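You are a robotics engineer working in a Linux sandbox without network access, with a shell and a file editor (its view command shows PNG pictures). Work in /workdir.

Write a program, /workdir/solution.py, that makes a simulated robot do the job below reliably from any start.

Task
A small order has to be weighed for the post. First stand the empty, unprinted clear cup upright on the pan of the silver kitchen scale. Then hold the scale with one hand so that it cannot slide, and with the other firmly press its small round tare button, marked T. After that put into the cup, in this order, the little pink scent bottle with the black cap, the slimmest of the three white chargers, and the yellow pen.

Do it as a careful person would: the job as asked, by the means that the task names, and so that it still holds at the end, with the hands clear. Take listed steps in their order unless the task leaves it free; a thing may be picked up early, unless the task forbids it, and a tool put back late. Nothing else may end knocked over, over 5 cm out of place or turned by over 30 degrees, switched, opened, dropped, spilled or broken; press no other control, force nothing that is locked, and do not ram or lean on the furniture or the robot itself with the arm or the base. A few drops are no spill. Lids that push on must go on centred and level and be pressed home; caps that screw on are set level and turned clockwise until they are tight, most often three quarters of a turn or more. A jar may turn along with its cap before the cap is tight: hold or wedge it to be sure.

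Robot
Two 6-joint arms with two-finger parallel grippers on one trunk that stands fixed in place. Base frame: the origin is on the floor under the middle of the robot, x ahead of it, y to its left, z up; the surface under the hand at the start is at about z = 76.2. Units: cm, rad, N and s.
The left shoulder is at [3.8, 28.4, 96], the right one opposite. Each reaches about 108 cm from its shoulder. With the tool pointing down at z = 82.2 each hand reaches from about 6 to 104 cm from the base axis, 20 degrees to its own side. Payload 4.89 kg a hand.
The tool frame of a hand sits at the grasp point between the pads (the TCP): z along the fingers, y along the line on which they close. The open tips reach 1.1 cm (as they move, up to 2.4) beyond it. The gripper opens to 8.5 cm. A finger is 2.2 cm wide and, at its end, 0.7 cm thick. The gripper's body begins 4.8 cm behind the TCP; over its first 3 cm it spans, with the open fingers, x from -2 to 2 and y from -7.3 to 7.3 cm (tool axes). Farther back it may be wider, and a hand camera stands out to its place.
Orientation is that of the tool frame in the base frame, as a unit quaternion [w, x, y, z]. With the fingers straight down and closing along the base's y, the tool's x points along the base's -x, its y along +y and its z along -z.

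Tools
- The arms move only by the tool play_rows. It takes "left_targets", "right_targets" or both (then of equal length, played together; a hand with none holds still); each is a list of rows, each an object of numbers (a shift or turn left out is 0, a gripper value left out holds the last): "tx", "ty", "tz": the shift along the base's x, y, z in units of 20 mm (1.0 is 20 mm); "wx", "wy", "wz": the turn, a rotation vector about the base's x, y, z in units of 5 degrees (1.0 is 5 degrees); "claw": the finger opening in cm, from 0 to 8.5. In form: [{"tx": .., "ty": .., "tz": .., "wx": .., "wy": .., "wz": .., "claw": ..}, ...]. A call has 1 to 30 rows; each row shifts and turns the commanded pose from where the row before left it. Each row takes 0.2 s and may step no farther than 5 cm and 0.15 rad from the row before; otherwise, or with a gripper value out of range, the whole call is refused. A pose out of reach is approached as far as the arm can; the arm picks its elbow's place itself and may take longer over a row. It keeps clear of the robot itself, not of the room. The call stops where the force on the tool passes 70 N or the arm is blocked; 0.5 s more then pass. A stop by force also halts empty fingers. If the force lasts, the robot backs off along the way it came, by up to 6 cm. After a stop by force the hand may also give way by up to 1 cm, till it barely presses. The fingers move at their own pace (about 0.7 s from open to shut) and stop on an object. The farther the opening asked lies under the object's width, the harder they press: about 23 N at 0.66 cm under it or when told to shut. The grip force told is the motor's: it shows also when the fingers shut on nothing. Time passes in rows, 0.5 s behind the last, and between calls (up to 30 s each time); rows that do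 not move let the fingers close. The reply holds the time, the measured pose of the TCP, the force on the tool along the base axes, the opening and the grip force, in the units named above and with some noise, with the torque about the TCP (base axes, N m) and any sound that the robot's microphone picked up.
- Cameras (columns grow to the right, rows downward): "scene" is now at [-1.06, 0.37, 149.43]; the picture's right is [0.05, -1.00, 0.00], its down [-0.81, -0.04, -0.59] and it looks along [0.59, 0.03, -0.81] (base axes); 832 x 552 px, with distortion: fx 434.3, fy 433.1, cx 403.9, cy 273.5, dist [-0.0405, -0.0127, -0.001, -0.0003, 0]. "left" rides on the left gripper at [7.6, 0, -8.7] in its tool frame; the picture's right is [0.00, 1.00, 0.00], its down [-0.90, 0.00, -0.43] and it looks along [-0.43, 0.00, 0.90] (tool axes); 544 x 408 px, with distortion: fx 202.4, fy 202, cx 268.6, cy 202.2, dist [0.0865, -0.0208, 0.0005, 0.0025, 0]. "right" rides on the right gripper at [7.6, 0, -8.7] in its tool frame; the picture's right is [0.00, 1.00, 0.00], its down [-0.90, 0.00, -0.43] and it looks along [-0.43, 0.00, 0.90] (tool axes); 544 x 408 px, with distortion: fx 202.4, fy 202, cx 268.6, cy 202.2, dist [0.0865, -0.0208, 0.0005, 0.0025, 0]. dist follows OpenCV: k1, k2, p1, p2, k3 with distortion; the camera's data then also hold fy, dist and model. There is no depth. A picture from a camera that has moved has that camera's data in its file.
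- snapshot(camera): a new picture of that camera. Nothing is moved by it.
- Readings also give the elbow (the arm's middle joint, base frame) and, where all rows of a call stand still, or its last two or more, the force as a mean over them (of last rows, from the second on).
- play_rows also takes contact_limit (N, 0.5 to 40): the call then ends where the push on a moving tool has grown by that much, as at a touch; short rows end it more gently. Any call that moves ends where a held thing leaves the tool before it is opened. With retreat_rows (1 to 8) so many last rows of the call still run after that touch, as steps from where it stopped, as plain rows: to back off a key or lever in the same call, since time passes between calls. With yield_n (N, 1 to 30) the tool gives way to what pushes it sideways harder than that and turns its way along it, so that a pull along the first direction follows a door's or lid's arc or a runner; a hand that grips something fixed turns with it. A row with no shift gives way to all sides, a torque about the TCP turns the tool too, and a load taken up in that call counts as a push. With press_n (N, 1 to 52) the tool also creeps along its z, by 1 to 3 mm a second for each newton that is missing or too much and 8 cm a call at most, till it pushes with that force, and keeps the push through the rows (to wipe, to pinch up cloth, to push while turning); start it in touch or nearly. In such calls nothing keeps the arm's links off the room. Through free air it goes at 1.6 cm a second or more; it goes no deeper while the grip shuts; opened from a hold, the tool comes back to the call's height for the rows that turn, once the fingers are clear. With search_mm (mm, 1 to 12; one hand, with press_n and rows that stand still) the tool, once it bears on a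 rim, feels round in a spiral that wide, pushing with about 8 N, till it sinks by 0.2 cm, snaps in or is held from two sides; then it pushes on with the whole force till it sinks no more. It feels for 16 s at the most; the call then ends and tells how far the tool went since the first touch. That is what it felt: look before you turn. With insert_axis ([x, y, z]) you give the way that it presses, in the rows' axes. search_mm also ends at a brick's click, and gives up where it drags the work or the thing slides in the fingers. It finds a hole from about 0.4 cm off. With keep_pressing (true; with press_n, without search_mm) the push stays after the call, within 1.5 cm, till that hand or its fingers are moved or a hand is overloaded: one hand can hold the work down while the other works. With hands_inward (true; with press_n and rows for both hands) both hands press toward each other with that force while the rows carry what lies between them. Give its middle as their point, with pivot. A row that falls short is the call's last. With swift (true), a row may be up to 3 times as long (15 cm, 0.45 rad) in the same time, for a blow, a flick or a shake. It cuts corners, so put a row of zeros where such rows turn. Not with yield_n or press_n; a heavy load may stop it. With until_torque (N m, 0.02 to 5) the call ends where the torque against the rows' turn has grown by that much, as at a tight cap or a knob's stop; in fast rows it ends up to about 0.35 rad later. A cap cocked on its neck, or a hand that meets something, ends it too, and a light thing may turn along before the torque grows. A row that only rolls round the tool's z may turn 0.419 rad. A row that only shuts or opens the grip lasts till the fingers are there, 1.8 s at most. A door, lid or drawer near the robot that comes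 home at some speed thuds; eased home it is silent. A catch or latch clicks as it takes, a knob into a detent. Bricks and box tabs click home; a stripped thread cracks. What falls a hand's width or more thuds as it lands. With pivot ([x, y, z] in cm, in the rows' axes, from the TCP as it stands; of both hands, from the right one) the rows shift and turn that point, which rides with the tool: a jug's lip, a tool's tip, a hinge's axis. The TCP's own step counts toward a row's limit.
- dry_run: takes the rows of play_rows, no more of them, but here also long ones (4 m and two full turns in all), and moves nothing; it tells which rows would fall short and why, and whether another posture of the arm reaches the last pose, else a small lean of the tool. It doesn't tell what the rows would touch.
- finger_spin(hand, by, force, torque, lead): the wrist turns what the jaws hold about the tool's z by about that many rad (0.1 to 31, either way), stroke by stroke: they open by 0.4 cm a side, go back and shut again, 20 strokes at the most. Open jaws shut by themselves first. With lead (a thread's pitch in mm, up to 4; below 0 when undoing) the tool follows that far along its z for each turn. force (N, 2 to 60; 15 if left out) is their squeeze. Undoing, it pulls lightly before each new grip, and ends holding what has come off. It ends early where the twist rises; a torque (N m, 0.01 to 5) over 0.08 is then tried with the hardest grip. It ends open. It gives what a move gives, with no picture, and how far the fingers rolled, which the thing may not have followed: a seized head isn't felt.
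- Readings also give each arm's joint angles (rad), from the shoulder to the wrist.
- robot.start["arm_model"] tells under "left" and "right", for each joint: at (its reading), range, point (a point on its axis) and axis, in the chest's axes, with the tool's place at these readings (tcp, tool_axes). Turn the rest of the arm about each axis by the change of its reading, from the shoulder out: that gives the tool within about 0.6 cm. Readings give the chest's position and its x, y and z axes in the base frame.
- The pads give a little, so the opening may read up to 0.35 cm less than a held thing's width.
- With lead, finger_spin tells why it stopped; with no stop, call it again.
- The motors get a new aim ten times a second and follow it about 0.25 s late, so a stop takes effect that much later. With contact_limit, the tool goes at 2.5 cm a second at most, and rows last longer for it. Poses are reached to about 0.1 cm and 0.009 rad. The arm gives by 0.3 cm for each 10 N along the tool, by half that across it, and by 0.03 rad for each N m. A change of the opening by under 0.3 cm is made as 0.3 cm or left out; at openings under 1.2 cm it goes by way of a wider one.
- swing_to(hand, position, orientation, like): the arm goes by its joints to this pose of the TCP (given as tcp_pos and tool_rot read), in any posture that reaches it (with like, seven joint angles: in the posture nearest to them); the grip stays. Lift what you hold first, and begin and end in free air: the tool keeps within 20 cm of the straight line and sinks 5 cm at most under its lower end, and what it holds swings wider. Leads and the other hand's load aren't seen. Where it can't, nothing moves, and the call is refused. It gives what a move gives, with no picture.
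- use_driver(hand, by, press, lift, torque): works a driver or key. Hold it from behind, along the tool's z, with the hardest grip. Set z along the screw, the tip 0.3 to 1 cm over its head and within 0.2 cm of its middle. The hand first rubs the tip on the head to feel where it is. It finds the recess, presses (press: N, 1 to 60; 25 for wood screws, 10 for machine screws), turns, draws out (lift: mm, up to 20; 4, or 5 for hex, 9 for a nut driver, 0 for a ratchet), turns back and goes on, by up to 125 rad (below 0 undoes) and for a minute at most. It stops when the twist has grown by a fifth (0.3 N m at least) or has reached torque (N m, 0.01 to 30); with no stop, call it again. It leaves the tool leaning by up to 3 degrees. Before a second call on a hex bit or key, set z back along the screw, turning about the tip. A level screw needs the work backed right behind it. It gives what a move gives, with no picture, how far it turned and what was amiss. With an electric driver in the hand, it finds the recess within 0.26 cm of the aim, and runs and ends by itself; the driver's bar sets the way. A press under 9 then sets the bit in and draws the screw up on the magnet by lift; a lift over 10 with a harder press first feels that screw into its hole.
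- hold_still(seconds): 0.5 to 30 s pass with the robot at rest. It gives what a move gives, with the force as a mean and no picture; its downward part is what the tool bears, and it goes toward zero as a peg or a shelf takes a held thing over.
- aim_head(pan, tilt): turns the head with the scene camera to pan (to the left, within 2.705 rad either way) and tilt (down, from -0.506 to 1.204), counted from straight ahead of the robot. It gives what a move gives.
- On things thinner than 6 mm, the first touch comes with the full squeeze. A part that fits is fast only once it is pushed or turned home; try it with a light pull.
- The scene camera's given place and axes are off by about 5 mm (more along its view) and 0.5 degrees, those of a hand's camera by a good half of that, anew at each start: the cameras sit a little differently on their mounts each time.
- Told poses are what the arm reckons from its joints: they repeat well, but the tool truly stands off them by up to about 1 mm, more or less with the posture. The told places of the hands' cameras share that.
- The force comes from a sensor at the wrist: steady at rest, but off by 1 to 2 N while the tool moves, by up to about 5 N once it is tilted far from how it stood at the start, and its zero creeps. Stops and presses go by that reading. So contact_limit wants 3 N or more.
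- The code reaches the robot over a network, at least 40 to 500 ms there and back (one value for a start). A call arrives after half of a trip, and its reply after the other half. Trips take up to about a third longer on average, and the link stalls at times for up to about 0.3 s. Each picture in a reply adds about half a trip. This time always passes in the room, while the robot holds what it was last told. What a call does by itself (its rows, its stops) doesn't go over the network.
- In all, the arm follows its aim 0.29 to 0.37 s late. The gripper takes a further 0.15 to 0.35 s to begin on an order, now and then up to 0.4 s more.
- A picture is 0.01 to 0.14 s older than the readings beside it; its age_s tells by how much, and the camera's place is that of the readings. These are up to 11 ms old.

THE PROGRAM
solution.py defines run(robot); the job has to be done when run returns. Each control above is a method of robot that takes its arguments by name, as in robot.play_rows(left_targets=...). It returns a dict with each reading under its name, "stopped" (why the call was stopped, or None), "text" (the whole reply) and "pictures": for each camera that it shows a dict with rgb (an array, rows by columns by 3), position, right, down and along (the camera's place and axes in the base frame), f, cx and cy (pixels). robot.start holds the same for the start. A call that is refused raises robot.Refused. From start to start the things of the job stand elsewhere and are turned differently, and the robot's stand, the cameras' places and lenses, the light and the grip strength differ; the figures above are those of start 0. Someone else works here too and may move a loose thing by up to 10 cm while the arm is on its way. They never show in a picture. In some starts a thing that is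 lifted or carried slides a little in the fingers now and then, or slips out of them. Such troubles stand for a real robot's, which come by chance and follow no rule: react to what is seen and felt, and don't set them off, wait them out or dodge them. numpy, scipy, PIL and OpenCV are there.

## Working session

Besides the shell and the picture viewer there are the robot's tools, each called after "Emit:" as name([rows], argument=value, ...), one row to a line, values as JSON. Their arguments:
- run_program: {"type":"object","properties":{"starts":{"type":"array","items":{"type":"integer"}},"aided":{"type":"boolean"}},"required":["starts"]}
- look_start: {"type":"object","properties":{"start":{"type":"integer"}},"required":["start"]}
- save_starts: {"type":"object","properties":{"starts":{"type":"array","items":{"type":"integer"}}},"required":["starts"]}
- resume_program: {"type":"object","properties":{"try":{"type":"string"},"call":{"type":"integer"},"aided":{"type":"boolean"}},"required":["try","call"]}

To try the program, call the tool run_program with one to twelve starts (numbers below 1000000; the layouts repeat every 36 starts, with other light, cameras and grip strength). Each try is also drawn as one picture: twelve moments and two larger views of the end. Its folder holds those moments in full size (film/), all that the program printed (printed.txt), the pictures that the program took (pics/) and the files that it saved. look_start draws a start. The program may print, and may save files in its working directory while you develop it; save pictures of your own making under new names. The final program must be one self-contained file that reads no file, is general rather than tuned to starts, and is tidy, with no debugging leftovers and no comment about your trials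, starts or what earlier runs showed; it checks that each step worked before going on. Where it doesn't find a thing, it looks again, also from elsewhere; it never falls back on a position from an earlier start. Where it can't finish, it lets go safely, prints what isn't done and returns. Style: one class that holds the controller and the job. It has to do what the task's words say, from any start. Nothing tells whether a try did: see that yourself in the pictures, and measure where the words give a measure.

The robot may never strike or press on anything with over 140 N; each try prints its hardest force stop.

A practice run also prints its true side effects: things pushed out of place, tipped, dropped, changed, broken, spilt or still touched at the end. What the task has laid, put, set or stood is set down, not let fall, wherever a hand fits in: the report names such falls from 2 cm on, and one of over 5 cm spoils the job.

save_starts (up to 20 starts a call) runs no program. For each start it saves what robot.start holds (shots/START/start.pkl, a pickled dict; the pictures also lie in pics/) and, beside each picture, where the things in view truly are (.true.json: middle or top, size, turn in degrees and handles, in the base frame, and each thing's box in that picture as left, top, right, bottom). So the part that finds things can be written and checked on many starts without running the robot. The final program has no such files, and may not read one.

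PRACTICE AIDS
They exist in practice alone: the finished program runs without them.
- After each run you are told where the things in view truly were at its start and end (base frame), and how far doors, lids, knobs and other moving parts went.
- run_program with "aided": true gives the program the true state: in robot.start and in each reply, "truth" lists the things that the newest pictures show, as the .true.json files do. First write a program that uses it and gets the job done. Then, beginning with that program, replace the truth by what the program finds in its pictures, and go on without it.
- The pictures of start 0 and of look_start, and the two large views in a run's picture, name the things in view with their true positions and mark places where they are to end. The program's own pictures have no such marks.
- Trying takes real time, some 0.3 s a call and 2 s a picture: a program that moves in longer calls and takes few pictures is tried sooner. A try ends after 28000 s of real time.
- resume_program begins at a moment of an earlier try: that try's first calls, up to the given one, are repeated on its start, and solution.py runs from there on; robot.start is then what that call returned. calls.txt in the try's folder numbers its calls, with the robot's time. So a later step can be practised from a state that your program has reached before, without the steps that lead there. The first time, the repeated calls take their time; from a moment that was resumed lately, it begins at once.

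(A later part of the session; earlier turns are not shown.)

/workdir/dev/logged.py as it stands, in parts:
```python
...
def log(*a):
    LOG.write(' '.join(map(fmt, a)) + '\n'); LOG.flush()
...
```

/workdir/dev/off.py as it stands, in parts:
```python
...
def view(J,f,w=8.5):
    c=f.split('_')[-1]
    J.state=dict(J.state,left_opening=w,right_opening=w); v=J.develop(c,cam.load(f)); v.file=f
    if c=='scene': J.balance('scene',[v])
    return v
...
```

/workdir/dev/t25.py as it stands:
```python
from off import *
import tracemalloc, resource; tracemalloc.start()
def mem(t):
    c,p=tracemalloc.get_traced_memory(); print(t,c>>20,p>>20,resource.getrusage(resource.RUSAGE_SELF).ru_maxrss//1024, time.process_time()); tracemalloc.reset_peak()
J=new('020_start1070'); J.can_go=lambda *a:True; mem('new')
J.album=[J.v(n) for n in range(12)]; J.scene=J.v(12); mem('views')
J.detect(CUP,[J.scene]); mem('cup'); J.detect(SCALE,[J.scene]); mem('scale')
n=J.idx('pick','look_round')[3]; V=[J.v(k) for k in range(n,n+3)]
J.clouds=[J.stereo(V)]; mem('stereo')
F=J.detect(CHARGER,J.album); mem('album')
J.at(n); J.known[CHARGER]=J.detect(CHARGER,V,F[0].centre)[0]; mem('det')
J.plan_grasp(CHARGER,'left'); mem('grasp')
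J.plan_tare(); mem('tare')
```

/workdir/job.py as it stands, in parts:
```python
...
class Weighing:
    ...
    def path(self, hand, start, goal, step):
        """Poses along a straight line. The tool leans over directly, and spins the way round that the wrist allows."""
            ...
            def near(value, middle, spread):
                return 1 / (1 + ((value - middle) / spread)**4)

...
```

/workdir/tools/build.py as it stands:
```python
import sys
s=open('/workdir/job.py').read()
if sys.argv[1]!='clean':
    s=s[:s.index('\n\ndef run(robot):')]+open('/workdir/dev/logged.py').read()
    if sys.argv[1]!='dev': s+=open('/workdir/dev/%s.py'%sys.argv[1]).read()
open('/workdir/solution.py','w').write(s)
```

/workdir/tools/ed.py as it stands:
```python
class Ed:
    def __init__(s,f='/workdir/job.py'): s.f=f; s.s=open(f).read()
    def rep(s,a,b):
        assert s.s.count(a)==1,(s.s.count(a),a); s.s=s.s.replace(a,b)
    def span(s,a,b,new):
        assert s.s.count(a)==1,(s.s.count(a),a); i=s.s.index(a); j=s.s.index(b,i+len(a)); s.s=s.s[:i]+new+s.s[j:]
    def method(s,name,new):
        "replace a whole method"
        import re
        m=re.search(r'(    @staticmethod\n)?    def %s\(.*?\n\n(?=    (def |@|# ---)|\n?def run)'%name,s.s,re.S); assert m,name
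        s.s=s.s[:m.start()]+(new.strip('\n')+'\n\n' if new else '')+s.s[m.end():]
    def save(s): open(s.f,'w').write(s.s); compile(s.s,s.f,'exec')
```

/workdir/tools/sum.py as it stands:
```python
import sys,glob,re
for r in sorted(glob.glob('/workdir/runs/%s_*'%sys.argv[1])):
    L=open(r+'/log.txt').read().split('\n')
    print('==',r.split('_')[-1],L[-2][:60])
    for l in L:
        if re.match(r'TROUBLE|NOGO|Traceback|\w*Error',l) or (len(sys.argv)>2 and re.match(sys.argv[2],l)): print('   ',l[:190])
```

```bash
cd /workdir && export OMP_NUM_THREADS=1 OPENBLAS_NUM_THREADS=1 && cat > /tmp/e.py <<'E'
import sys; sys.path.insert(0,'/workdir/tools')
from ed import Ed
e=Ed()
e.rep("        if not view.maps:\n","        if name not in view.maps:\n")
e.rep("            view.maps = {\n","            view.maps[name] = {\n")
e.span('''                "pink": near(warm''','''        return view.maps[name]''','''                "pink": lambda: near(warm, 0.37, 0.15) * near(cool, 0.16, 0.13) * np.clip(4 * green - 1.2, 0, 1),
                "yellow": lambda: (np.clip(creamy / green / 0.75, 0, 1) * near((red - green) / creamy, 0.18, 0.22)
                                   * np.clip((green - 0.7) / 1.7, 0, 1)),
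                "white": lambda: np.clip(np.log(2 * channels.min(0)) / 2.1, 0, 1.2),
                "dark": lambda: np.clip(np.log(1.9 / channels.max(0)) / 1.1, 0, 1),
                "grey": lambda: (np.clip((0.45 - (red - blue) / (red + blue)) / 0.35, 0, 1)
                                 * np.clip((0.42 - warm) / 0.3, 0, 1)),
                "wood": lambda: near(warm, 0.62, 0.25) * near(cool, -0.32, 0.25),
                "light": lambda: np.log(2 * blue) / 2.1,
            }[name]()
''')
e.save()
E
python /tmp/e.py; cd dev; python t25.py; cd ..; python tools/build.py dev
```

```text
new 3 3 97 0.799143393
views 24 34 133 1.189989762
cup 26 52 153 4.948457882
scale 28 60 165 5.775489862
stereo 34 108 219 11.410004081
album 44 93 219 64.259725898
det 47 56 219 98.515747504
grasp 59 131 279 100.634469477
tare 59 60 279 110.559363413
```

Emit:
run_program(starts=[1133,1115,1111,1092,1095,1101,1102,1094,1098,1169], aided=true)

```text
start 1133: the program ran to its end; ended at 509 s after 230 calls; force stops 0; side effects: none; picture: runs/021_start1133/film.png
truly, at the start (base frame, cm): plain clear cup middle [96.5, -48.7, 82.9], turned 147.0 degrees; kitchen scale pan top [72.1, -19.4, 78.0], turned 141.0 degrees; kitchen scale middle [73.3, -18.0, 77.1], turned 141.0 degrees; kitchen scale tare button middle [74.4, -7.8, 78.1], slid to -0.0 (shut 0.0, open 0.2); pink scent bottle middle [82.2, 42.9, 79.2], turned -45.0 degrees; slim white charger middle [71.1, 20.4, 79.6], turned -135.0 degrees
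truly, at the end (base frame, cm): plain clear cup middle [71.6, -17.9, 84.7], turned 152.0 degrees; kitchen scale pan top [72.1, -19.4, 78.0], turned 141.0 degrees; kitchen scale middle [73.3, -18.0, 77.1], turned 141.0 degrees; kitchen scale tare button middle [74.4, -7.8, 78.1], slid to -0.0 (shut 0.0, open 0.2); pink scent bottle middle [71.6, -18.5, 81.4], turned -44.0 degrees; slim white charger middle [71.8, -15.6, 81.5], turned 98.0 degrees; yellow pen middle [72.6, -20.8, 85.9], turned -38.0 degrees; part filled bag middle [52.8, 56.6, 82.4]; gum packet middle [52.1, 48.6, 82.3], turned -17.0 degrees; gum packet middle [55.3, 49.7, 82.5], turned -27.0 degrees; gum packet middle [53.5, 50.1, 82.0], turned -145.0 degrees; gum packet middle [48.8, 52.3, 80.7], turned -75.0 degrees; gum packet middle [51.7, 56.1, 80.9], turned 115.0 degrees; gum packet middle [45.3, 56.2, 80.5], turned -127.0 degrees; gum packet middle [50.6, 49.4, 80.3], turned 163.0 degrees; gum packet middle [58.5, 50.9, 81.9], turned -165.0 degrees
truly, parts that move: kitchen scale tare button slides from 0 (shut) to 2 (open) mm: -0 at the start, -0 to -0 on the way, -0 at the end; spray button slides from 0 (shut) to 6 (open) mm: -0 at the start, -0 to -0 on the way, -0 at the end
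The order is weighed.

start 1115: the program ran to its end; ended at 525 s after 251 calls; force stops 0; side effects: none; picture: runs/021_start1115/film.png
truly, at the start (base frame, cm): plain clear cup middle [43.6, -30.2, 82.9], turned -71.0 degrees; kitchen scale pan top [39.9, 6.6, 78.0], turned -28.0 degrees; kitchen scale middle [39.0, 5.0, 77.1], turned -28.0 degrees; kitchen scale tare button middle [39.7, -5.2, 78.1], slid to -0.0 (shut 0.0, open 0.2); pink scent bottle middle [88.4, 42.2, 79.2], turned -90.0 degrees; slim white charger middle [64.7, 34.1, 79.6], turned 180.0 degrees; yellow pen middle [97.5, 34.9, 84.4], turned -91.0 degrees; gum packet middle [57.7, -12.9, 76.9], turned -93.0 degrees; gum packet middle [60.6, -12.9, 76.9], turned -92.0 degrees; gum packet middle [57.7, -7.0, 76.9], turned -81.0 degrees; gum packet middle [60.6, -7.0, 76.9], turned -83.0 degrees; gum packet middle [63.5, -12.9, 76.9], turned -97.0 degrees; white gum tray middle [62.0, -7.0, 77.7], turned -90.0 degrees; spray button middle [85.7, 37.0, 98.0], slid to -0.0 (shut 0.0, open 0.6); narrow coiled cable middle [58.7, 27.5, 78.4], turned 90.0 degrees; gum packet middle [63.5, -7.0, 76.9], turned -92.0 degrees
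truly, at the end (base frame, cm): plain clear cup middle [40.0, 6.8, 84.7], turned -70.0 degrees; kitchen scale middle [39.0, 5.0, 77.1], turned -28.0 degrees; kitchen scale tare button middle [39.7, -5.2, 78.1], slid to -0.0 (shut 0.0, open 0.2); pink scent bottle middle [41.6, 5.3, 81.4], turned -36.0 degrees; slim white charger middle [40.0, 7.4, 79.4], turned 30.0 degrees; yellow pen middle [41.0, 8.2, 85.3], turned 160.0 degrees; big mostly teal gum bag middle [70.0, 49.2, 82.5], turned -90.0 degrees; calculator middle [62.0, -53.0, 77.2], turned -98.0 degrees; black mouse middle [62.2, 40.1, 78.0], turned -87.0 degrees; flat empty bag middle [61.1, -39.0, 76.4]; gum packet middle [71.1, 67.5, 82.3], turned -62.0 degrees; gum packet middle [68.3, 64.0, 78.3], turned 150.0 degrees; gum packet middle [67.8, 69.2, 79.5], turned -74.0 degrees; gum packet middle [74.2, 66.0, 82.5], turned -72.0 degrees; gum packet middle [72.4, 60.0, 78.3], turned -130.0 degrees; gum packet middle [73.0, 66.9, 81.2], turned 140.0 degrees
truly, parts that move: kitchen scale tare button slides from 0 (shut) to 2 (open) mm: -0 at the start, -0 to -0 on the way, -0 at the end; spray button slides from 0 (shut) to 6 (open) mm: -0 at the start, -0 to -0 on the way, -0 at the end
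Could not yet put the slim white charger into the cup: the slim white charger slipped out of the fingers.
The order is weighed.

start 1111: the program ran to its end; ended at 566 s after 283 calls; force stops 0; side effects: none; picture: runs/021_start1111/film.png
truly, at the start (base frame, cm): plain clear cup middle [31.0, -36.4, 82.9], turned 58.0 degrees; kitchen scale pan top [37.2, 5.2, 78.0], turned 178.0 degrees; kitchen scale middle [37.3, 7.0, 77.1], turned 178.0 degrees; kitchen scale tare button middle [32.1, 15.8, 78.1], slid to -0.0 (shut 0.0, open 0.2); pink scent bottle middle [83.4, 37.2, 79.2], turned -90.0 degrees; slim white charger middle [59.7, 29.1, 79.6], turned 180.0 degrees; yellow pen middle [92.5, 29.9, 84.4], turned -91.0 degrees; small white charger middle [59.3, 20.4, 80.5], turned 80.0 degrees; spray button middle [80.7, 32.0, 98.0], slid to -0.0 (shut 0.0, open 0.6); long coiled cable middle [58.5, 20.0, 80.0], turned -90.0 degrees; narrow coiled cable middle [53.7, 22.5, 78.4], turned 90.0 degrees; big white charger middle [66.5, 25.9, 81.2], turned -149.0 degrees; flat white case middle [54.4, 22.8, 77.3], turned -90.0 degrees; magenta basket middle [62.7, 21.4, 79.9], turned -90.0 degrees; lime plastic token middle [48.2, 22.4, 76.4], turned -90.0 degrees; silver tin middle [60.4, 17.8, 77.9], turned -90.0 degrees
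truly, at the end (base frame, cm): plain clear cup middle [36.9, 5.3, 84.7], turned 68.0 degrees; kitchen scale pan top [37.2, 5.2, 78.0], turned 178.0 degrees; kitchen scale middle [37.3, 7.0, 77.1], turned 178.0 degrees; kitchen scale tare button middle [32.1, 15.8, 78.1], slid to -0.0 (shut 0.0, open 0.2); pink scent bottle middle [38.7, 4.3, 81.4], turned -43.0 degrees; slim white charger middle [36.6, 5.8, 79.4], turned 52.0 degrees; yellow pen middle [38.2, 7.0, 86.1], turned -146.0 degrees; big mostly teal gum bag middle [65.0, 44.2, 82.5], turned -90.0 degrees; gum packet middle [66.1, 62.5, 82.3], turned -62.0 degrees; calculator middle [57.0, -58.0, 77.2], turned -98.0 degrees; flat empty bag middle [56.1, -44.0, 76.4]; gum packet middle [69.2, 61.0, 82.5], turned -72.0 degrees; gum packet middle [63.3, 59.0, 78.3], turned 150.0 degrees; gum packet middle [62.8, 64.2, 79.5], turned -74.0 degrees; gum packet middle [68.0, 61.9, 81.2], turned 140.0 degrees; gum packet middle [65.7, 64.2, 80.3], turned 118.0 degrees
truly, parts that move: kitchen scale tare button slides from 0 (shut) to 2 (open) mm: -0 at the start, -0 to -0 on the way, -0 at the end; spray button slides from 0 (shut) to 6 (open) mm: -0 at the start, -0 to -0 on the way, -0 at the end
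Could not yet stand the cup on the scale: the clear cup slipped out of the fingers.
The order is weighed.

start 1092: the program ran to its end; ended at 629 s after 264 calls; force stops 0; side effects: none; picture: runs/021_start1092/film.png
truly, at the start (base frame, cm): plain clear cup middle [38.3, -45.3, 82.9], turned -174.0 degrees; kitchen scale pan top [32.2, -5.0, 78.0], turned -104.0 degrees; kitchen scale middle [30.5, -4.6, 77.1], turned -104.0 degrees; kitchen scale tare button middle [20.8, -7.9, 78.1], slid to -0.0 (shut 0.0, open 0.2); pink scent bottle middle [83.4, 37.2, 79.2], turned -90.0 degrees; slim white charger middle [59.7, 29.1, 79.6], turned 180.0 degrees; yellow pen middle [92.5, 29.9, 84.4], turned -91.0 degrees; spray button middle [80.7, 32.0, 98.0], slid to -0.0 (shut 0.0, open 0.6); small white charger middle [59.3, 20.4, 80.5], turned 80.0 degrees; long coiled cable middle [58.5, 20.0, 80.0], turned -90.0 degrees; gum packet middle [58.4, -17.9, 76.9], turned -97.0 degrees; gum packet middle [55.5, -17.9, 76.9], turned -92.0 degrees; gum packet middle [61.3, -17.9, 76.9], turned -94.0 degrees; gum packet middle [52.6, -17.9, 76.9], turned -93.0 degrees; narrow coiled cable middle [53.7, 22.5, 78.4], turned 90.0 degrees; gum packet middle [58.4, -12.0, 76.9], turned -92.0 degrees
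truly, at the end (base frame, cm): plain clear cup middle [32.0, -4.9, 84.7], turned -176.0 degrees; kitchen scale pan top [32.2, -5.0, 78.0], turned -104.0 degrees; kitchen scale middle [30.5, -4.6, 77.1], turned -104.0 degrees; kitchen scale tare button middle [20.8, -7.9, 78.1], slid to -0.0 (shut 0.0, open 0.2); pink scent bottle middle [33.3, -6.5, 81.4], turned -43.0 degrees; slim white charger middle [31.8, -4.3, 79.4], turned 39.0 degrees; yellow pen middle [34.9, -5.8, 85.9], turned -161.0 degrees; big mostly teal gum bag middle [65.1, 44.1, 82.5], turned -90.0 degrees; gum packet middle [66.2, 62.5, 82.3], turned -62.0 degrees; calculator middle [57.0, -58.0, 77.2], turned -98.0 degrees; flat empty bag middle [56.1, -44.0, 76.4]; gum packet middle [69.2, 61.0, 82.5], turned -72.0 degrees; gum packet middle [63.3, 59.0, 78.3], turned 150.0 degrees; gum packet middle [62.9, 64.2, 79.5], turned -74.0 degrees; gum packet middle [68.1, 61.9, 81.2], turned 140.0 degrees; gum packet middle [65.7, 64.2, 80.3], turned 118.0 degrees
truly, parts that move: kitchen scale tare button slides from 0 (shut) to 2 (open) mm: -0 at the start, -0 to -0 on the way, -0 at the end; spray button slides from 0 (shut) to 6 (open) mm: -0 at the start, -0 to -0 on the way, -0 at the end
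The order is weighed.

start 1095: the program ran to its end; ended at 438 s after 212 calls; force stops 0; side effects: none; picture: runs/021_start1095/film.png
truly, at the start (base frame, cm): 
truly, at the end (base frame, cm): plain clear cup middle [38.3, -1.9, 84.7], turned 95.0 degrees; kitchen scale pan top [38.1, -1.9, 78.0], turned 173.0 degrees; kitchen scale middle [38.3, -0.1, 77.1], turned 173.0 degrees; kitchen scale tare button middle [34.0, 9.1, 78.1], slid to -0.0 (shut 0.0, open 0.2); pink scent bottle middle [40.2, -2.8, 81.4], turned -53.0 degrees; slim white charger middle [37.8, -1.8, 79.4], turned -114.0 degrees; yellow pen middle [39.0, -1.0, 85.2], turned -114.0 degrees; gum packet middle [66.1, 57.5, 82.3], turned -62.0 degrees; gum packet middle [62.8, 59.2, 79.5], turned -74.0 degrees; gum packet middle [69.2, 56.0, 82.5], turned -72.0 degrees; flat empty bag middle [56.1, -49.0, 76.4]; gum packet middle [63.3, 54.0, 78.3], turned 150.0 degrees; gum packet middle [65.7, 59.2, 80.3], turned 118.0 degrees; gum packet middle [68.0, 56.9, 81.2], turned 140.0 degrees; gum packet middle [61.1, 60.5, 78.3], turned -159.0 degrees; big mostly teal gum bag middle [65.0, 39.2, 82.5], turned -90.0 degrees
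truly, parts that move: kitchen scale tare button slides from 0 (shut) to 2 (open) mm: -0 at the start, -0 to -0 on the way, -0 at the end; spray button slides from 0 (shut) to 6 (open) mm: -0 at the start, -0 to -0 on the way, -0 at the end
The order is weighed.

start 1101: the program ran to its end; ended at 474 s after 226 calls; force stops 0; side effects: none; picture: runs/021_start1101/film.png
truly, at the start (base frame, cm): plain clear cup middle [27.8, -25.6, 82.9], turned 92.0 degrees; kitchen scale pan top [30.3, 0.3, 78.0], turned 107.0 degrees; kitchen scale middle [32.0, 0.8, 77.1], turned 107.0 degrees; kitchen scale tare button middle [38.7, 8.5, 78.1], slid to -0.0 (shut 0.0, open 0.2); pink scent bottle middle [83.4, 37.2, 79.2], turned -90.0 degrees; slim white charger middle [59.7, 29.1, 79.6], turned 180.0 degrees; yellow pen middle [92.5, 29.9, 84.4], turned -91.0 degrees; small white charger middle [59.3, 20.4, 80.5], turned 80.0 degrees; long coiled cable middle [58.5, 20.0, 80.0], turned -90.0 degrees; spray button middle [80.7, 32.0, 98.0], slid to -0.0 (shut 0.0, open 0.6); narrow coiled cable middle [53.7, 22.5, 78.4], turned 90.0 degrees; big white charger middle [66.5, 25.8, 81.2], turned -149.0 degrees; flat white case middle [54.4, 22.8, 77.3], turned -90.0 degrees; magenta basket middle [62.7, 21.4, 79.9], turned -90.0 degrees; lime plastic token middle [48.2, 22.4, 76.4], turned -90.0 degrees; silver tin middle [60.4, 17.8, 77.9], turned -90.0 degrees
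truly, at the end (base frame, cm): plain clear cup middle [30.1, 0.3, 84.7], turned 94.0 degrees; kitchen scale pan top [30.3, 0.3, 78.0], turned 107.0 degrees; kitchen scale middle [32.0, 0.8, 77.1], turned 107.0 degrees; kitchen scale tare button middle [38.7, 8.5, 78.1], slid to -0.0 (shut 0.0, open 0.2); pink scent bottle middle [31.3, -1.5, 81.4], turned -50.0 degrees; slim white charger middle [30.0, 0.7, 79.4], turned 31.0 degrees; yellow pen middle [33.2, -0.7, 87.1], turned -157.0 degrees; big mostly teal gum bag middle [65.1, 44.1, 82.5], turned -90.0 degrees; gum packet middle [66.2, 62.5, 82.3], turned -62.0 degrees; calculator middle [57.0, -58.0, 77.2], turned -98.0 degrees; flat empty bag middle [56.1, -44.0, 76.4]; gum packet middle [69.2, 61.0, 82.5], turned -72.0 degrees; gum packet middle [63.3, 59.0, 78.3], turned 150.0 degrees; gum packet middle [62.9, 64.2, 79.5], turned -74.0 degrees; gum packet middle [68.1, 61.9, 81.2], turned 140.0 degrees; gum packet middle [65.7, 64.2, 80.3], turned 118.0 degrees
truly, parts that move: kitchen scale tare button slides from 0 (shut) to 2 (open) mm: -0 at the start, -0 to -0 on the way, -0 at the end; spray button slides from 0 (shut) to 6 (open) mm: -0 at the start, -0 to -0 on the way, -0 at the end
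The order is weighed.

start 1102: the program ran to its end; ended at 430 s after 214 calls; force stops 0; side effects: none; picture: runs/021_start1102/film.png
truly, at the start (base frame, cm): 
truly, at the end (base frame, cm): plain clear cup middle [31.0, -1.3, 84.7], turned -131.0 degrees; kitchen scale middle [31.6, -3.8, 77.1], turned 23.0 degrees; kitchen scale tare button middle [40.0, -9.5, 78.1], slid to -0.0 (shut 0.0, open 0.2); pink scent bottle middle [30.8, -2.0, 81.3], turned -73.0 degrees; slim white charger middle [32.1, -3.1, 84.1], turned -124.0 degrees; yellow pen middle [34.1, -0.1, 86.0], turned -167.0 degrees; gum packet middle [66.1, 57.5, 82.3], turned -62.0 degrees; flat empty bag middle [56.1, -49.0, 76.4]; gum packet middle [62.8, 59.2, 79.5], turned -74.0 degrees; gum packet middle [69.2, 56.0, 82.5], turned -72.0 degrees; gum packet middle [65.7, 59.2, 80.3], turned 118.0 degrees; gum packet middle [63.3, 54.0, 78.3], turned 150.0 degrees; gum packet middle [68.0, 56.9, 81.2], turned 140.0 degrees; gum packet middle [61.1, 60.5, 78.3], turned -159.0 degrees; big mostly teal gum bag middle [65.0, 39.2, 82.5], turned -90.0 degrees; gum packet middle [58.8, 64.1, 78.3], turned 177.0 degrees
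truly, parts that move: kitchen scale tare button slides from 0 (shut) to 2 (open) mm: -0 at the start, -0 to -0 on the way, -0 at the end; spray button slides from 0 (shut) to 6 (open) mm: -0 at the start, -0 to -0 on the way, -0 at the end
The order is weighed.

start 1094: the program ran to its end; ended at 442 s after 222 calls; force stops 0; side effects: none; picture: runs/021_start1094/film.png
truly, at the start (base frame, cm): plain clear cup middle [42.9, -37.0, 82.9], turned -59.0 degrees; kitchen scale pan top [37.5, 7.2, 78.0], turned 26.0 degrees; kitchen scale middle [38.3, 5.6, 77.1], turned 26.0 degrees; kitchen scale tare button middle [47.0, 0.3, 78.1], slid to -0.0 (shut 0.0, open 0.2); pink scent bottle middle [88.4, 37.2, 79.2], turned -90.0 degrees; slim white charger middle [64.7, 29.1, 79.6], turned 180.0 degrees; yellow pen middle [97.5, 29.9, 84.4], turned -91.0 degrees; gum packet middle [57.6, -17.9, 76.9], turned -93.0 degrees; gum packet middle [60.5, -17.9, 76.9], turned -92.0 degrees; gum packet middle [57.6, -12.0, 76.9], turned -81.0 degrees; gum packet middle [60.5, -12.0, 76.9], turned -83.0 degrees; gum packet middle [63.4, -17.9, 76.9], turned -97.0 degrees; spray button middle [85.7, 32.0, 98.0], slid to -0.0 (shut 0.0, open 0.6); white gum tray middle [62.0, -12.0, 77.7], turned -90.0 degrees; gum packet middle [63.4, -12.0, 76.9], turned -92.0 degrees; gum packet middle [66.3, -17.9, 76.9], turned -94.0 degrees
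truly, at the end (base frame, cm): plain clear cup middle [37.4, 6.7, 84.7], turned -61.0 degrees; kitchen scale middle [38.3, 5.6, 77.1], turned 26.0 degrees; kitchen scale tare button middle [47.0, 0.3, 78.1], slid to -0.0 (shut 0.0, open 0.2); pink scent bottle middle [37.4, 7.7, 81.4], turned 114.0 degrees; slim white charger middle [36.2, 5.4, 81.5], turned 162.0 degrees; yellow pen middle [40.3, 8.1, 85.8], turned -174.0 degrees; big mostly teal gum bag middle [70.1, 44.1, 82.5], turned -90.0 degrees; calculator middle [62.0, -58.0, 77.2], turned -98.0 degrees; flat empty bag middle [61.1, -44.0, 76.4]; gum packet middle [71.2, 62.5, 82.3], turned -62.0 degrees; gum packet middle [68.3, 59.0, 78.3], turned 150.0 degrees; gum packet middle [67.9, 64.2, 79.5], turned -74.0 degrees; gum packet middle [74.2, 61.0, 82.5], turned -72.0 degrees; gum packet middle [66.1, 65.5, 78.3], turned -159.0 degrees; black mouse middle [62.2, 35.1, 78.0], turned -87.0 degrees; gum packet middle [70.7, 64.2, 80.3], turned 118.0 degrees
truly, parts that move: kitchen scale tare button slides from 0 (shut) to 2 (open) mm: -0 at the start, -0 to -0 on the way, -0 at the end; spray button slides from 0 (shut) to 6 (open) mm: -0 at the start, -0 to -0 on the way, -0 at the end
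The order is weighed.

start 1098: the program ran to its end; ended at 515 s after 260 calls; force stops 0; side effects: none; picture: runs/021_start1098/film.png
truly, at the start (base frame, cm): plain clear cup middle [47.6, -30.5, 82.9], turned 170.0 degrees; kitchen scale pan top [37.8, 9.7, 78.0], turned -19.0 degrees; kitchen scale middle [37.2, 8.0, 77.1], turned -19.0 degrees; kitchen scale tare button middle [39.5, -1.9, 78.1], slid to -0.0 (shut 0.0, open 0.2); pink scent bottle middle [88.4, 37.2, 79.2], turned -90.0 degrees; slim white charger middle [64.7, 29.1, 79.6], turned 180.0 degrees; yellow pen middle [97.5, 29.9, 84.4], turned -91.0 degrees; narrow coiled cable middle [58.7, 22.5, 78.4], turned 90.0 degrees; small white charger middle [64.3, 20.4, 80.5], turned 80.0 degrees; long coiled cable middle [63.5, 20.0, 80.0], turned -90.0 degrees; lime plastic token middle [53.2, 22.4, 76.4], turned -90.0 degrees; flat white case middle [59.4, 22.8, 77.3], turned -90.0 degrees; big white charger middle [71.5, 25.8, 81.2], turned -149.0 degrees; magenta basket middle [67.7, 21.4, 79.9], turned -90.0 degrees; silver tin middle [65.4, 17.8, 77.9], turned -90.0 degrees; black mouse middle [62.2, 35.1, 78.0], turned -87.0 degrees
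truly, at the end (base frame, cm): plain clear cup middle [37.6, 9.6, 84.7], turned 174.0 degrees; kitchen scale middle [37.2, 8.0, 77.1], turned -19.0 degrees; kitchen scale tare button middle [39.5, -1.9, 78.1], slid to -0.0 (shut 0.0, open 0.2); pink scent bottle middle [38.3, 9.6, 81.3], turned -51.0 degrees; slim white charger middle [37.1, 7.6, 81.4], turned -90.0 degrees; yellow pen middle [39.4, 9.6, 85.3], turned -164.0 degrees; big mostly teal gum bag middle [70.1, 44.1, 82.5], turned -90.0 degrees; calculator middle [62.0, -58.0, 77.2], turned -98.0 degrees; flat empty bag middle [61.1, -44.0, 76.4]; gum packet middle [71.2, 62.5, 82.3], turned -62.0 degrees; gum packet middle [68.3, 59.0, 78.3], turned 150.0 degrees; gum packet middle [67.9, 64.2, 79.5], turned -74.0 degrees; gum packet middle [74.2, 61.0, 82.5], turned -72.0 degrees; gum packet middle [66.1, 65.5, 78.3], turned -159.0 degrees; black mouse middle [62.2, 35.1, 78.0], turned -87.0 degrees; gum packet middle [70.7, 64.2, 80.3], turned 118.0 degrees
truly, parts that move: kitchen scale tare button slides from 0 (shut) to 2 (open) mm: -0 at the start, -0 to -0 on the way, -0 at the end; spray button slides from 0 (shut) to 6 (open) mm: -0 at the start, -0 to -0 on the way, -0 at the end
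Could not yet stand the cup on the scale: the cup has moved.
The order is weighed.

start 1169: the program ran to its end; ended at 676 s after 343 calls; force stops 0; side effects: none; picture: runs/021_start1169/film.png
truly, at the start (base frame, cm): plain clear cup middle [96.5, -48.7, 82.9], turned 147.0 degrees; kitchen scale pan top [72.1, -19.4, 78.0], turned 141.0 degrees; kitchen scale middle [73.3, -18.0, 77.1], turned 141.0 degrees; kitchen scale tare button middle [74.4, -7.8, 78.1], slid to -0.0 (shut 0.0, open 0.2); pink scent bottle middle [82.2, 42.9, 79.2], turned -45.0 degrees; slim white charger middle [71.1, 20.4, 79.6], turned -135.0 degrees; yellow pen middle [93.8, 44.1, 84.4], turned -46.0 degrees; big mostly teal gum bag middle [64.3, 34.8, 82.5], turned -45.0 degrees; black mouse middle [65.1, 22.8, 78.0], turned -42.0 degrees; spray button middle [83.9, 37.3, 98.0], slid to -0.0 (shut 0.0, open 0.6); narrow coiled cable middle [71.6, 11.5, 78.4], turned 135.0 degrees; flat white case middle [71.8, 12.2, 77.3], turned -45.0 degrees; big white charger middle [78.3, 22.9, 81.2], turned -104.0 degrees; long coiled cable middle [76.7, 13.1, 80.0], turned -45.0 degrees; lime plastic token middle [67.8, 7.5, 76.4], turned -45.0 degrees; small white charger middle [77.0, 13.9, 80.5], turned 125.0 degrees
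truly, at the end (base frame, cm): plain clear cup middle [71.4, -18.7, 84.7], turned 147.0 degrees; kitchen scale pan top [72.1, -19.4, 78.0], turned 141.0 degrees; kitchen scale middle [73.3, -18.0, 77.1], turned 141.0 degrees; kitchen scale tare button middle [74.4, -7.8, 78.1], slid to -0.0 (shut 0.0, open 0.2); pink scent bottle middle [72.3, -20.3, 81.4], turned -56.0 degrees; slim white charger middle [72.2, -17.5, 81.4], turned -127.0 degrees; yellow pen middle [73.8, -18.7, 88.2], turned -5.0 degrees; part filled bag middle [52.8, 56.6, 82.4]; gum packet middle [52.1, 48.5, 82.3], turned -17.0 degrees; gum packet middle [55.3, 49.6, 82.5], turned -27.0 degrees; gum packet middle [53.5, 50.1, 82.0], turned -145.0 degrees; gum packet middle [48.8, 52.3, 80.7], turned -75.0 degrees; gum packet middle [51.7, 56.1, 80.9], turned 115.0 degrees; gum packet middle [50.6, 49.4, 80.3], turned 163.0 degrees; gum packet middle [45.3, 56.2, 80.5], turned -127.0 degrees; gum packet middle [58.5, 50.9, 81.8], turned -165.0 degrees
truly, parts that move: kitchen scale tare button slides from 0 (shut) to 2 (open) mm: -0 at the start, -0 to -0 on the way, -0 at the end; spray button slides from 0 (shut) to 6 (open) mm: -0 at the start, -0 to -0 on the way, -0 at the end
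Could not yet put the slim white charger into the cup: something is in the way at the slim white charger.
Could not yet put the yellow pen into the cup: the left hand did not get where it was sent.
The order is weighed.
```

```bash
cd /workdir && python tools/sum.py 021 'GRASP (sl|y)|HOVER' | cut -c1-175; grep -B22 -A30 "TROUBLE" runs/021_start1111/log.txt | grep -v snap | cut -c1-190
```

```text
== start1092 END t 628.4 cpu 181.54
    HOVER 0.69 [83.45 37.19 79.36]
    GRASP slim white charger 0.82 [60.5 29.04 79.76] [-1.0 0.01 -0.0] -> [59.7 29.38 81.01] z [-0.0 -0.26 -0.97] y [-1.0 0.01 -0.0] w 6.0 cost 3.29
    HOVER 0.8 [60.43 29.05 79.87]
    GRASP yellow pen 0.9 [92.92 28.87 89.83] [0.12 -0.19 0.98] -> [92.21 28.2 91.14] z [0.42 0.4 -0.81] y [-0.42 0.88 0.22] w 1.1 cost 0.38
    HOVER 0.64 [93.14 28.86 89.53]
== start1094 END t 441.9 cpu 138.25
    HOVER 0.38 [88.49 37.18 79.11]
    GRASP slim white charger 0.83 [65.55 29.09 79.38] [-1.0 0.01 0.0] -> [64.76 29.1 80.67] z [0.0 0.0 -1.0] y [-1.0 0.01 0.0] w 6.0 cost 4.33
    HOVER 0.75 [65.47 29.1 79.48]
    GRASP yellow pen 0.92 [98.09 28.96 89.47] [0.12 -0.19 0.97] -> [97.06 28.19 90.51] z [0.61 0.47 -0.64] y [-0.43 0.87 0.23] w 1.1 cost 1.28
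    HOVER 0.63 [98.06 28.96 89.48]
== start1095 END t 437.6 cpu 152.48
    HOVER 0.77 [83.51 32.38 79.27]
    GRASP slim white charger 0.86 [60.64 24.19 79.5] [-1.0 0.01 -0.01] -> [59.84 24.2 80.78] z [0.0 0.0 -1.0] y [1.0 -0.01 0.0] w 6.0 cost 2.22
    HOVER 0.62 [60.6 24.2 79.69]
    GRASP yellow pen 0.91 [93.1 24.07 89.68] [0.09 -0.18 0.98] -> [92.51 23.17 90.93] z [0.35 0.54 -0.77] y [-0.68 0.71 0.19] w 1.1 cost 0.43
    HOVER 0.65 [93.17 24.07 89.57]
== start1098 END t 515.1 cpu 166.76
    TROUBLE RuntimeError('the cup has moved')
    HOVER 0.72 [88.54 37.32 79.39]
    GRASP slim white charger 0.83 [65.66 29.16 79.59] [-1.0 0.01 -0.01] -> [64.86 29.5 80.83] z [-0.0 -0.26 -0.97] y [-1.0 0.01 -0.0] w 6.0 cost 3.69
    HOVER 0.78 [65.56 29.2 79.78]
    GRASP yellow pen 0.91 [98.28 29.02 89.6] [0.13 -0.19 0.97] -> [97.27 28.22 90.63] z [0.6 0.48 -0.64] y [-0.44 0.87 0.23] w 1.1 cost 1.07
    HOVER 0.65 [98.15 29.03 89.7]
== start1101 END t 473.7 cpu 157.31
    HOVER 0.7 [83.4 37.3 79.16]
    GRASP slim white charger 0.83 [60.46 29.12 79.63] [-1.0 0.01 0.0] -> [59.66 29.12 80.93] z [0.0 0.0 -1.0] y [-1.0 0.01 0.0] w 6.0 cost 4.3
    HOVER 0.87 [60.52 29.08 79.48]
    GRASP yellow pen 0.9 [92.95 28.93 89.59] [0.1 -0.19 0.98] -> [92.2 28.3 90.91] z [0.44 0.38 -0.81] y [-0.38 0.9 0.21] w 1.1 cost 0.38
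    HOVER 0.73 [93.11 28.92 89.36]
== start1102 END t 429.9 cpu 145.51
    HOVER 0.71 [83.48 32.19 79.37]
    GRASP slim white charger 0.85 [60.57 24.01 79.77] [-1.0 0.01 -0.01] -> [59.77 24.02 81.06] z [0.0 0.0 -1.0] y [1.0 -0.01 0.0] w 6.0 cost 4.09
    HOVER 0.74 [60.54 24.0 79.9]
    GRASP yellow pen 0.91 [93.1 23.91 89.74] [0.09 -0.18 0.98] -> [92.42 23.13 91.03] z [0.4 0.46 -0.79] y [-0.55 0.81 0.2] w 1.1 cost 0.41
    HOVER 0.69 [93.14 23.91 89.64]
== start1111 END t 566.4 cpu 210.43
    TROUBLE RuntimeError('the clear cup slipped out of the fingers')
    NOGO right [31.98 15.99 79.9] [0.38 -0.14 -0.91]
    HOVER 0.78 [83.42 37.36 79.27]
    GRASP slim white charger 0.82 [60.43 29.12 79.93] [-1.0 0.01 -0.01] -> [59.63 29.13 81.23] z [0.0 0.0 -1.0] y [-1.0 0.01 0.0] w 6.0 cost 3.18
    HOVER 0.86 [60.46 29.1 79.81]
    GRASP yellow pen 0.87 [92.91 28.99 89.88] [0.12 -0.19 0.98] -> [92.19 28.32 91.2] z [0.42 0.4 -0.81] y [-0.42 0.88 0.22] w 1.1 cost 0.38
    HOVER 0.74 [93.12 28.97 89.59]
== start1115 END t 525.3 cpu 173.37
    HOVER 0.76 [88.41 42.07 79.5]
    GRASP slim white charger 0.84 [65.54 33.93 79.9] [-1.0 0.01 -0.0] -> [64.74 33.93 81.2] z [0.0 0.0 -1.0] y [-1.0 0.01 0.0] w 6.0 cost 3.74
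    HOVER 0.82 [65.55 33.96 79.9]
    TROUBLE RuntimeError('the slim white charger slipped out of the fingers')
    GRASP yellow pen 0.91 [97.8 33.69 90.1] [0.08 -0.19 0.98] -> [97.18 32.8 91.34] z [0.37 0.53 -0.77] y [-0.65 0.73 0.2] w 1.1 cost 0.42
    HOVER 0.56 [98.07 33.69 89.8]
== start1133 END t 508.5 cpu 164.71
    HOVER 0.73 [82.15 42.88 79.34]
    GRASP slim white charger 0.83 [71.74 20.93 79.71] [-0.71 -0.7 0.0] -> [71.17 20.37 81.01] z [0.0 0.0 -1.0] y [0.71 0.7 0.0] w 6.0 cost 4.07
    HOVER 0.66 [71.71 20.89 79.84]
    GRASP yellow pen 0.83 [95.0 43.9 89.53] [0.19 -0.04 0.98] -> [94.5 44.42 91.0] z [0.29 -0.31 -0.9] y [0.6 0.8 -0.08] w 1.1 cost 6.36
    HOVER 0.66 [94.94 43.88 89.57]
== start1169 END t 675.9 cpu 247.44
    HOVER 0.78 [82.3 42.89 79.12]
    GRASP slim white charger 0.63 [72.0 21.14 79.72] [-0.66 -0.57 0.48] -> [72.0 21.14 81.43] z [0.0 0.0 -1.0] y [-0.69 0.73 0.0] w 2.6 cost 8.96
    HOVER 0.75 [72.07 21.18 79.47]
    TROUBLE RuntimeError('something is in the way at the slim white charger')
    GRASP slim white charger 0.83 [71.72 21.01 79.41] [-0.72 -0.7 0.0] -> [71.15 20.45 80.71] z [0.0 0.0 -1.0] y [0.72 0.7 0.0] w 6.0 cost 2.03
    HOVER 0.73 [71.71 20.99 79.48]
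    GRASP yellow pen 0.86 [94.96 43.95 89.43] [0.21 -0.05 0.98] -> [94.34 44.86 90.66] z [0.36 -0.54 -0.76] y [-0.74 -0.67 0.12] w 1.1 cost 4.36
    TROUBLE RuntimeError('the left hand did not get where it was sent')
    GRASP yellow pen 0.88 [95.06 43.96 89.34] [0.21 -0.04 0.98] -> [94.41 44.08 90.84] z [0.38 -0.07 -0.92] y [0.19 0.98 0.0] w 1.1 cost 3.93
    HOVER 0.75 [95.02 43.94 89.37]
go l [48.0 52.0 112.0] [-0.01 -0.0 -1.0] e0.09 F [0.4 -0.6 -0.2] w 8.52 t 59.0 
DETECT clear cup 1 0.84 [30.5 -35.44 89.55]  | 0.32 [70.1 16.62 89.55]  | 0.29 [61.44 15.03 91.35] 
go r [31.89 -29.9 105.0] [-0.0 -0.01 -1.0] e0.08 F [-0.2 0.1 0.0] w 8.52 t 65.2 
go r [33.44 -35.69 105.0] [-0.0 0.01 -1.0] e0.05 F [-0.3 0.2 -0.1] w 8.52 t 66.6 
go r [27.83 -34.09 105.0] [0.0 -0.0 -1.0] e0.06 F [-0.5 0.2 -0.2] w 8.52 t 68.0 
DETECT clear cup 3 0.85 [31.1 -36.37 89.92]  | 0.14 [43.57 -21.58 91.4]  | 0.12 [21.6 -40.75 89.74] 
PLAN cost 0.85
go r [31.1 -31.47 105.0] [0.0 -0.11 -0.99] e0.04 F [-0.5 -1.2 -0.1] w 4.0 t 75.8 
go r [31.1 -31.47 94.92] [0.0 -0.11 -0.99] e0.05 F [-0.2 -0.3 0.7] w 4.0 t 77.5 
TRACK clear cup 0.05 0.82 [31.15 -36.36 89.92]
go r [31.15 -31.46 93.42] [0.0 -0.11 -0.99] e0.08 F [0.5 -0.8 -0.5] w 4.0 t 78.8 
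go r [31.15 -31.46 88.92] [0.0 -0.11 -0.99] e0.07 F [0.1 -0.1 -0.1] w 4.0 t 81.5 
TRACK clear cup 0.11 0.8 [31.05 -36.33 89.92]
grip right 0 0.6 34.8 [-0.2, -0.3, 0.5]
go r [31.14 -31.52 92.53] [0.0 -0.11 -0.99] e0.04 F [0.1 -0.9 -0.3] w 0.6 t 85.4 
go r [31.1 -25.65 92.85] [0.0 -0.12 -0.99] e0.06 F [0.5 -0.3 -0.1] w 0.0 t 86.6 stopped in row 2 (right hand): the held thing left the tool; the commanded pose is now the measured one
TROUBLE RuntimeError('the clear cup slipped out of the fingers')
go l [48.0 52.0 112.0] [0.0 -0.0 -1.0] e0.08 F [0.4 0.0 0.0] w 8.52 t 87.6 
go r [31.11 -25.66 105.0] [0.0 -0.11 -0.99] e0.03 F [0.1 -1.2 0.0] w 0.0 t 89.4 
go r [48.0 -52.0 112.0] [-0.0 -0.0 -1.0] e0.04 F [0.3 0.1 0.3] w 0.0 t 92.0 
STEP stand the cup on the scale
go l [33.38 3.82 105.0] [0.01 -0.01 -1.0] e0.15 F [0.3 -0.2 0.1] w 8.52 t 95.6 
go l [37.86 7.82 105.0] [0.01 -0.02 -1.0] e0.08 F [-0.1 -0.3 0.2] w 8.52 t 97.0 
go l [32.29 9.55 105.0] [0.01 -0.01 -1.0] e0.07 F [0.3 0.1 0.4] w 8.52 t 98.4 
DETECT scale 3 0.88 [37.13 7.12 78.0] [-1.0 0.04 -0.0] | 0.42 [37.44 13.23 78.0] [-1.0 0.06 -0.0]
go l [48.0 52.0 112.0] [0.0 0.0 -1.0] e0.04 F [0.2 -0.5 -0.4] w 8.52 t 106.4 
go r [32.72 -30.82 105.0] [0.0 0.0 -1.0] e0.10 F [0.1 0.2 -0.1] w 8.52 t 108.9 
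go r [34.05 -36.67 105.0] [0.0 0.0 -1.0] e0.06 F [-0.6 0.3 -0.5] w 8.52 t 110.3 
go r [28.51 -34.85 105.0] [0.0 -0.0 -1.0] e0.04 F [-0.1 0.0 -0.5] w 8.52 t 111.7 
DETECT clear cup 3 0.85 [31.25 -36.56 89.91]  | 0.13 [44.13 -22.09 91.1]  | 0.11 [20.93 -38.32 89.75] 
PLAN cost 0.86
go r [31.25 -31.66 105.0] [0.0 -0.1 -0.99] e0.07 F [-0.5 -0.6 -0.8] w 4.0 t 119.8 
go r [31.25 -31.66 94.91] [0.0 -0.12 -0.99] e0.06 F [-0.1 -0.3 -0.2] w 4.0 t 121.4 
TRACK clear cup 0.08 0.83 [31.18 -36.52 89.91]
go r [31.18 -31.62 93.41] [0.0 -0.12 -0.99] e0.08 F [0.6 -0.7 0.4] w 4.0 t 122.8 
go r [31.18 -31.62 88.91] [0.0 -0.12 -0.99] e0.03 F [0.6 -0.8 -0.2] w 4.0 t 125.4 
TRACK clear cup 0.08 0.8 [31.21 -36.6 89.91]
grip right 0 0.6 35.6 [0.7, -0.8, 0.2]
go r [31.19 -31.65 104.34] [0.0 -0.12 -0.99] e0.05 F [0.5 0.1 -0.4] w 0.6 t 129.9 
```

```bash
cd /workdir && grep -B12 -A2 "TROUBLE" runs/021_start1169/log.txt | grep -v snap | cut -c1-250; grep -B8 -A3 "TROUBLE" runs/021_start1115/log.txt | grep -v snap | cut -c1-220; grep -A25 "RELEASE" runs/021_start1169/log.txt | tail -28 | grep -v snap | cut -c1-200
```

```text
go l [66.56 16.24 96.2] [0.23 0.1 -0.97] e0.03 F [0.9 0.2 0.6] w 8.53 t 378.2 
GRASP slim white charger 0.63 [72.0 21.14 79.72] [-0.66 -0.57 0.48] -> [72.0 21.14 81.43] z [0.0 0.0 -1.0] y [-0.69 0.73 0.0] w 2.6 cost 8.96
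go l [66.57 16.26 105.0] [0.23 0.1 -0.97] e0.01 F [0.3 0.7 0.0] w 8.53 t 385.1 
go l [72.0 21.14 105.0] [0.0 -0.0 -1.0] e0.02 F [-0.1 0.6 0.2] w 3.75 t 387.5 
go l [72.0 21.14 93.43] [-0.0 -0.0 -1.0] e0.08 F [0.0 0.9 -0.1] w 3.75 t 389.2 
go l [72.0 21.14 85.93] [0.0 -0.0 -1.0] e0.08 F [-0.1 0.4 -0.1] w 3.75 t 391.2 
HOVER 0.75 [72.07 21.18 79.47]
go l [72.07 21.18 84.93] [-0.0 -0.0 -1.0] e0.07 F [0.4 0.6 0.2] w 3.75 t 393.0 
go l [72.07 21.18 80.73] [0.0 0.0 -1.0] e3.55 F [0.1 0.8 -0.5] w 3.75 t 394.5 touch
go l [72.0 21.14 93.43] [0.0 -0.0 -1.0] e0.07 F [0.2 0.7 -0.2] w 3.75 t 396.7 
TROUBLE RuntimeError('something is in the way at the slim white charger')
go r [48.0 -52.0 112.0] [0.0 0.0 -1.0] e0.04 F [-0.3 0.3 -0.3] w 8.53 t 397.8 
go l [71.94 21.18 105.0] [0.0 -0.0 -1.0] e0.07 F [-0.1 0.6 0.0] w 3.75 t 399.6 
--
go l [90.43 38.88 105.0] [0.44 0.01 -0.9] e0.04 F [0.1 -0.4 -0.4] w 8.49 t 548.5 
go l [90.3 44.88 105.0] [0.44 0.01 -0.9] e0.08 F [0.0 -0.6 -0.3] w 8.49 t 550.0 
go l [85.37 41.77 105.0] [0.45 0.01 -0.89] e0.05 F [-0.1 -0.7 0.4] w 8.49 t 551.7 
DETECT yellow pen 3 0.86 [94.96 43.95 89.43] [0.21 -0.05 0.98]
GRASP yellow pen 0.86 [94.96 43.95 89.43] [0.21 -0.05 0.98] -> [94.34 44.86 90.66] z [0.36 -0.54 -0.76] y [-0.74 -0.67 0.12] w 1.1 cost 4.36
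go l [96.81 44.32 105.0] [0.36 -0.54 -0.76] e0.11 F [-2.3 -1.5 -1.8] w 3.01 t 566.8 
go l [96.81 44.32 102.39] [0.37 -0.53 -0.76] e1.41 F [-1.8 -0.7 -1.1] w 3.01 t 567.8 
go l [95.26 44.66 95.06] [0.38 -0.54 -0.75] e7.82 F [-2.2 -1.3 -0.1] w 3.01 t 569.0 stopped in row 3 (left hand): the arm was blocked (forearm on something outside); the commanded pose is now the measured one
go l [96.81 44.32 102.39] [0.38 -0.54 -0.75] e0.61 F [-2.0 -1.6 -0.9] w 3.01 t 570.0 
TROUBLE RuntimeError('the left hand did not get where it was sent')
go r [48.0 -52.0 112.0] [0.0 -0.01 -1.0] e0.05 F [0.0 0.3 -0.8] w 8.53 t 571.1 
go l [96.81 44.21 105.0] [0.38 -0.54 -0.75] e0.03 F [-1.9 -1.8 -2.0] w 3.01 t 572.2 
go l [64.75 33.96 80.5] [0.0 -0.0 -1.0] e0.30 F [-0.5 -0.1 0.3] w 7.13 t 369.3 touch
go l [64.73 33.95 81.15] [0.0 -0.0 -1.0] e0.06 F [0.1 -0.2 -0.9] w 7.13 t 370.4 
grip left 0 6.01 36.2 [0.0, -0.1, -0.6]
go l [64.76 33.92 85.12] [0.0 -0.0 -1.0] e0.05 F [0.3 0.1 -1.4] w 6.01 t 373.9 
RELEASE [-1.34 0.76 2.03] z [-0.0 -0.0 -1.0] spot [-1.3 0.75] fall 12.43
go l [64.75 33.94 88.95] [0.0 -0.0 -1.0] e0.09 F [0.1 -0.1 -1.5] w 6.01 t 376.1 
go l [54.77 23.56 97.04] [-0.0 0.0 -1.0] e0.06 F [0.2 -0.2 -1.0] w 6.01 t 378.2 
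go l [38.79 7.18 97.04] [-0.0 -0.0 -1.0] e0.10 F [0.7 -0.1 -0.8] w 4.85 t 382.6 stopped in row 18 (left hand): the held thing left the tool; the commanded pose is now the measured one
TROUBLE RuntimeError('the slim white charger slipped out of the fingers')
go r [48.0 -52.0 112.0] [-0.0 -0.0 -1.0] e0.06 F [-0.1 0.3 -0.6] w 8.48 t 383.9 
go l [38.69 7.14 105.0] [-0.0 -0.0 -1.0] e0.06 F [0.0 -0.1 -1.3] w 0.0 t 385.3 
go l [48.0 52.0 112.0] [0.0 -0.0 -1.0] e0.09 F [-0.1 -0.3 -0.4] w 0.0 t 388.6 
--
RELEASE [1.41 1.61 1.53] z [0.43 -0.25 -0.87] spot [1.05 1.82] fall 0.0
go l [96.04 43.54 115.51] [0.38 -0.08 -0.92] e0.06 F [-0.1 -0.3 -1.2] w 1.08 t 612.6 
go l [72.96 31.27 115.51] [0.38 -0.08 -0.92] e0.10 F [-0.2 -0.7 -0.5] w 1.08 t 615.3 
go l [72.88 -17.02 108.87] [0.44 -0.25 -0.86] e0.07 F [-1.1 -0.6 -0.9] w 1.08 t 619.6 
go l [72.88 -17.02 108.87] [0.44 -0.25 -0.86] e0.08 F [-0.6 -0.5 -1.1] w 1.08 t 620.7 
TRACK clear cup 0.12 0.47 [71.58 -18.66 91.4]
go l [73.0 -17.05 108.87] [0.43 -0.25 -0.87] e0.04 F [-1.3 -1.2 -0.4] w 1.08 t 622.1 
go l [73.0 -17.05 92.72] [0.43 -0.25 -0.87] e4.30 F [-0.5 -1.2 0.8] w 1.08 t 628.0 touch
grip left 1.88 1.95 0.1 [-0.8, -1.2, -0.5]
go l [73.03 -17.03 105.97] [0.43 -0.25 -0.87] e0.05 F [-0.2 -1.3 -1.5] w 1.95 t 631.8 
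go l [48.0 52.0 112.0] [0.01 -0.01 -1.0] e0.20 F [0.1 0.8 -0.2] w 8.53 t 636.4 
go r [67.61 -10.47 105.0] [0.32 0.13 -0.94] e0.09 F [-0.1 -1.3 0.1] w 8.53 t 639.9 
      TRUTH yellow pen [93.8 44.1 84.4] -> [73.8 -18.7 88.2] -5.0 36
go r [69.95 -16.0 105.0] [0.32 0.14 -0.94] e0.04 F [-0.1 -1.1 0.5] w 8.53 t 641.4 
go r [64.18 -15.19 105.0] [0.32 0.14 -0.94] e0.03 F [0.2 -1.3 0.9] w 8.53 t 642.9 
DETECT scale 3 0.82 [73.19 -17.98 78.0] [-0.78 0.63 0.0] | 0.57 [100.54 -9.85 78.0] [-0.7 -0.72 -0.0] | 0.47 [68.44 -23.83 78.0] [-0.77 0.63 0.0]
DETECT clear cup 3 0.57 [71.46 -18.64 91.47]  | 0.12 [74.91 -14.46 91.21]  | 0.12 [67.05 -22.61 91.36] 
go r [62.66 -1.27 105.0] [0.31 0.18 -0.93] e0.02 F [-0.3 -1.5 0.2] w 8.53 t 651.1 
go r [65.8 -6.38 105.0] [0.31 0.19 -0.93] e0.03 F [-0.1 -1.2 0.5] w 8.53 t 652.7 
go r [59.97 -6.44 105.0] [0.3 0.19 -0.93] e0.10 F [0.3 -1.2 0.4] w 8.53 t 654.2 
```

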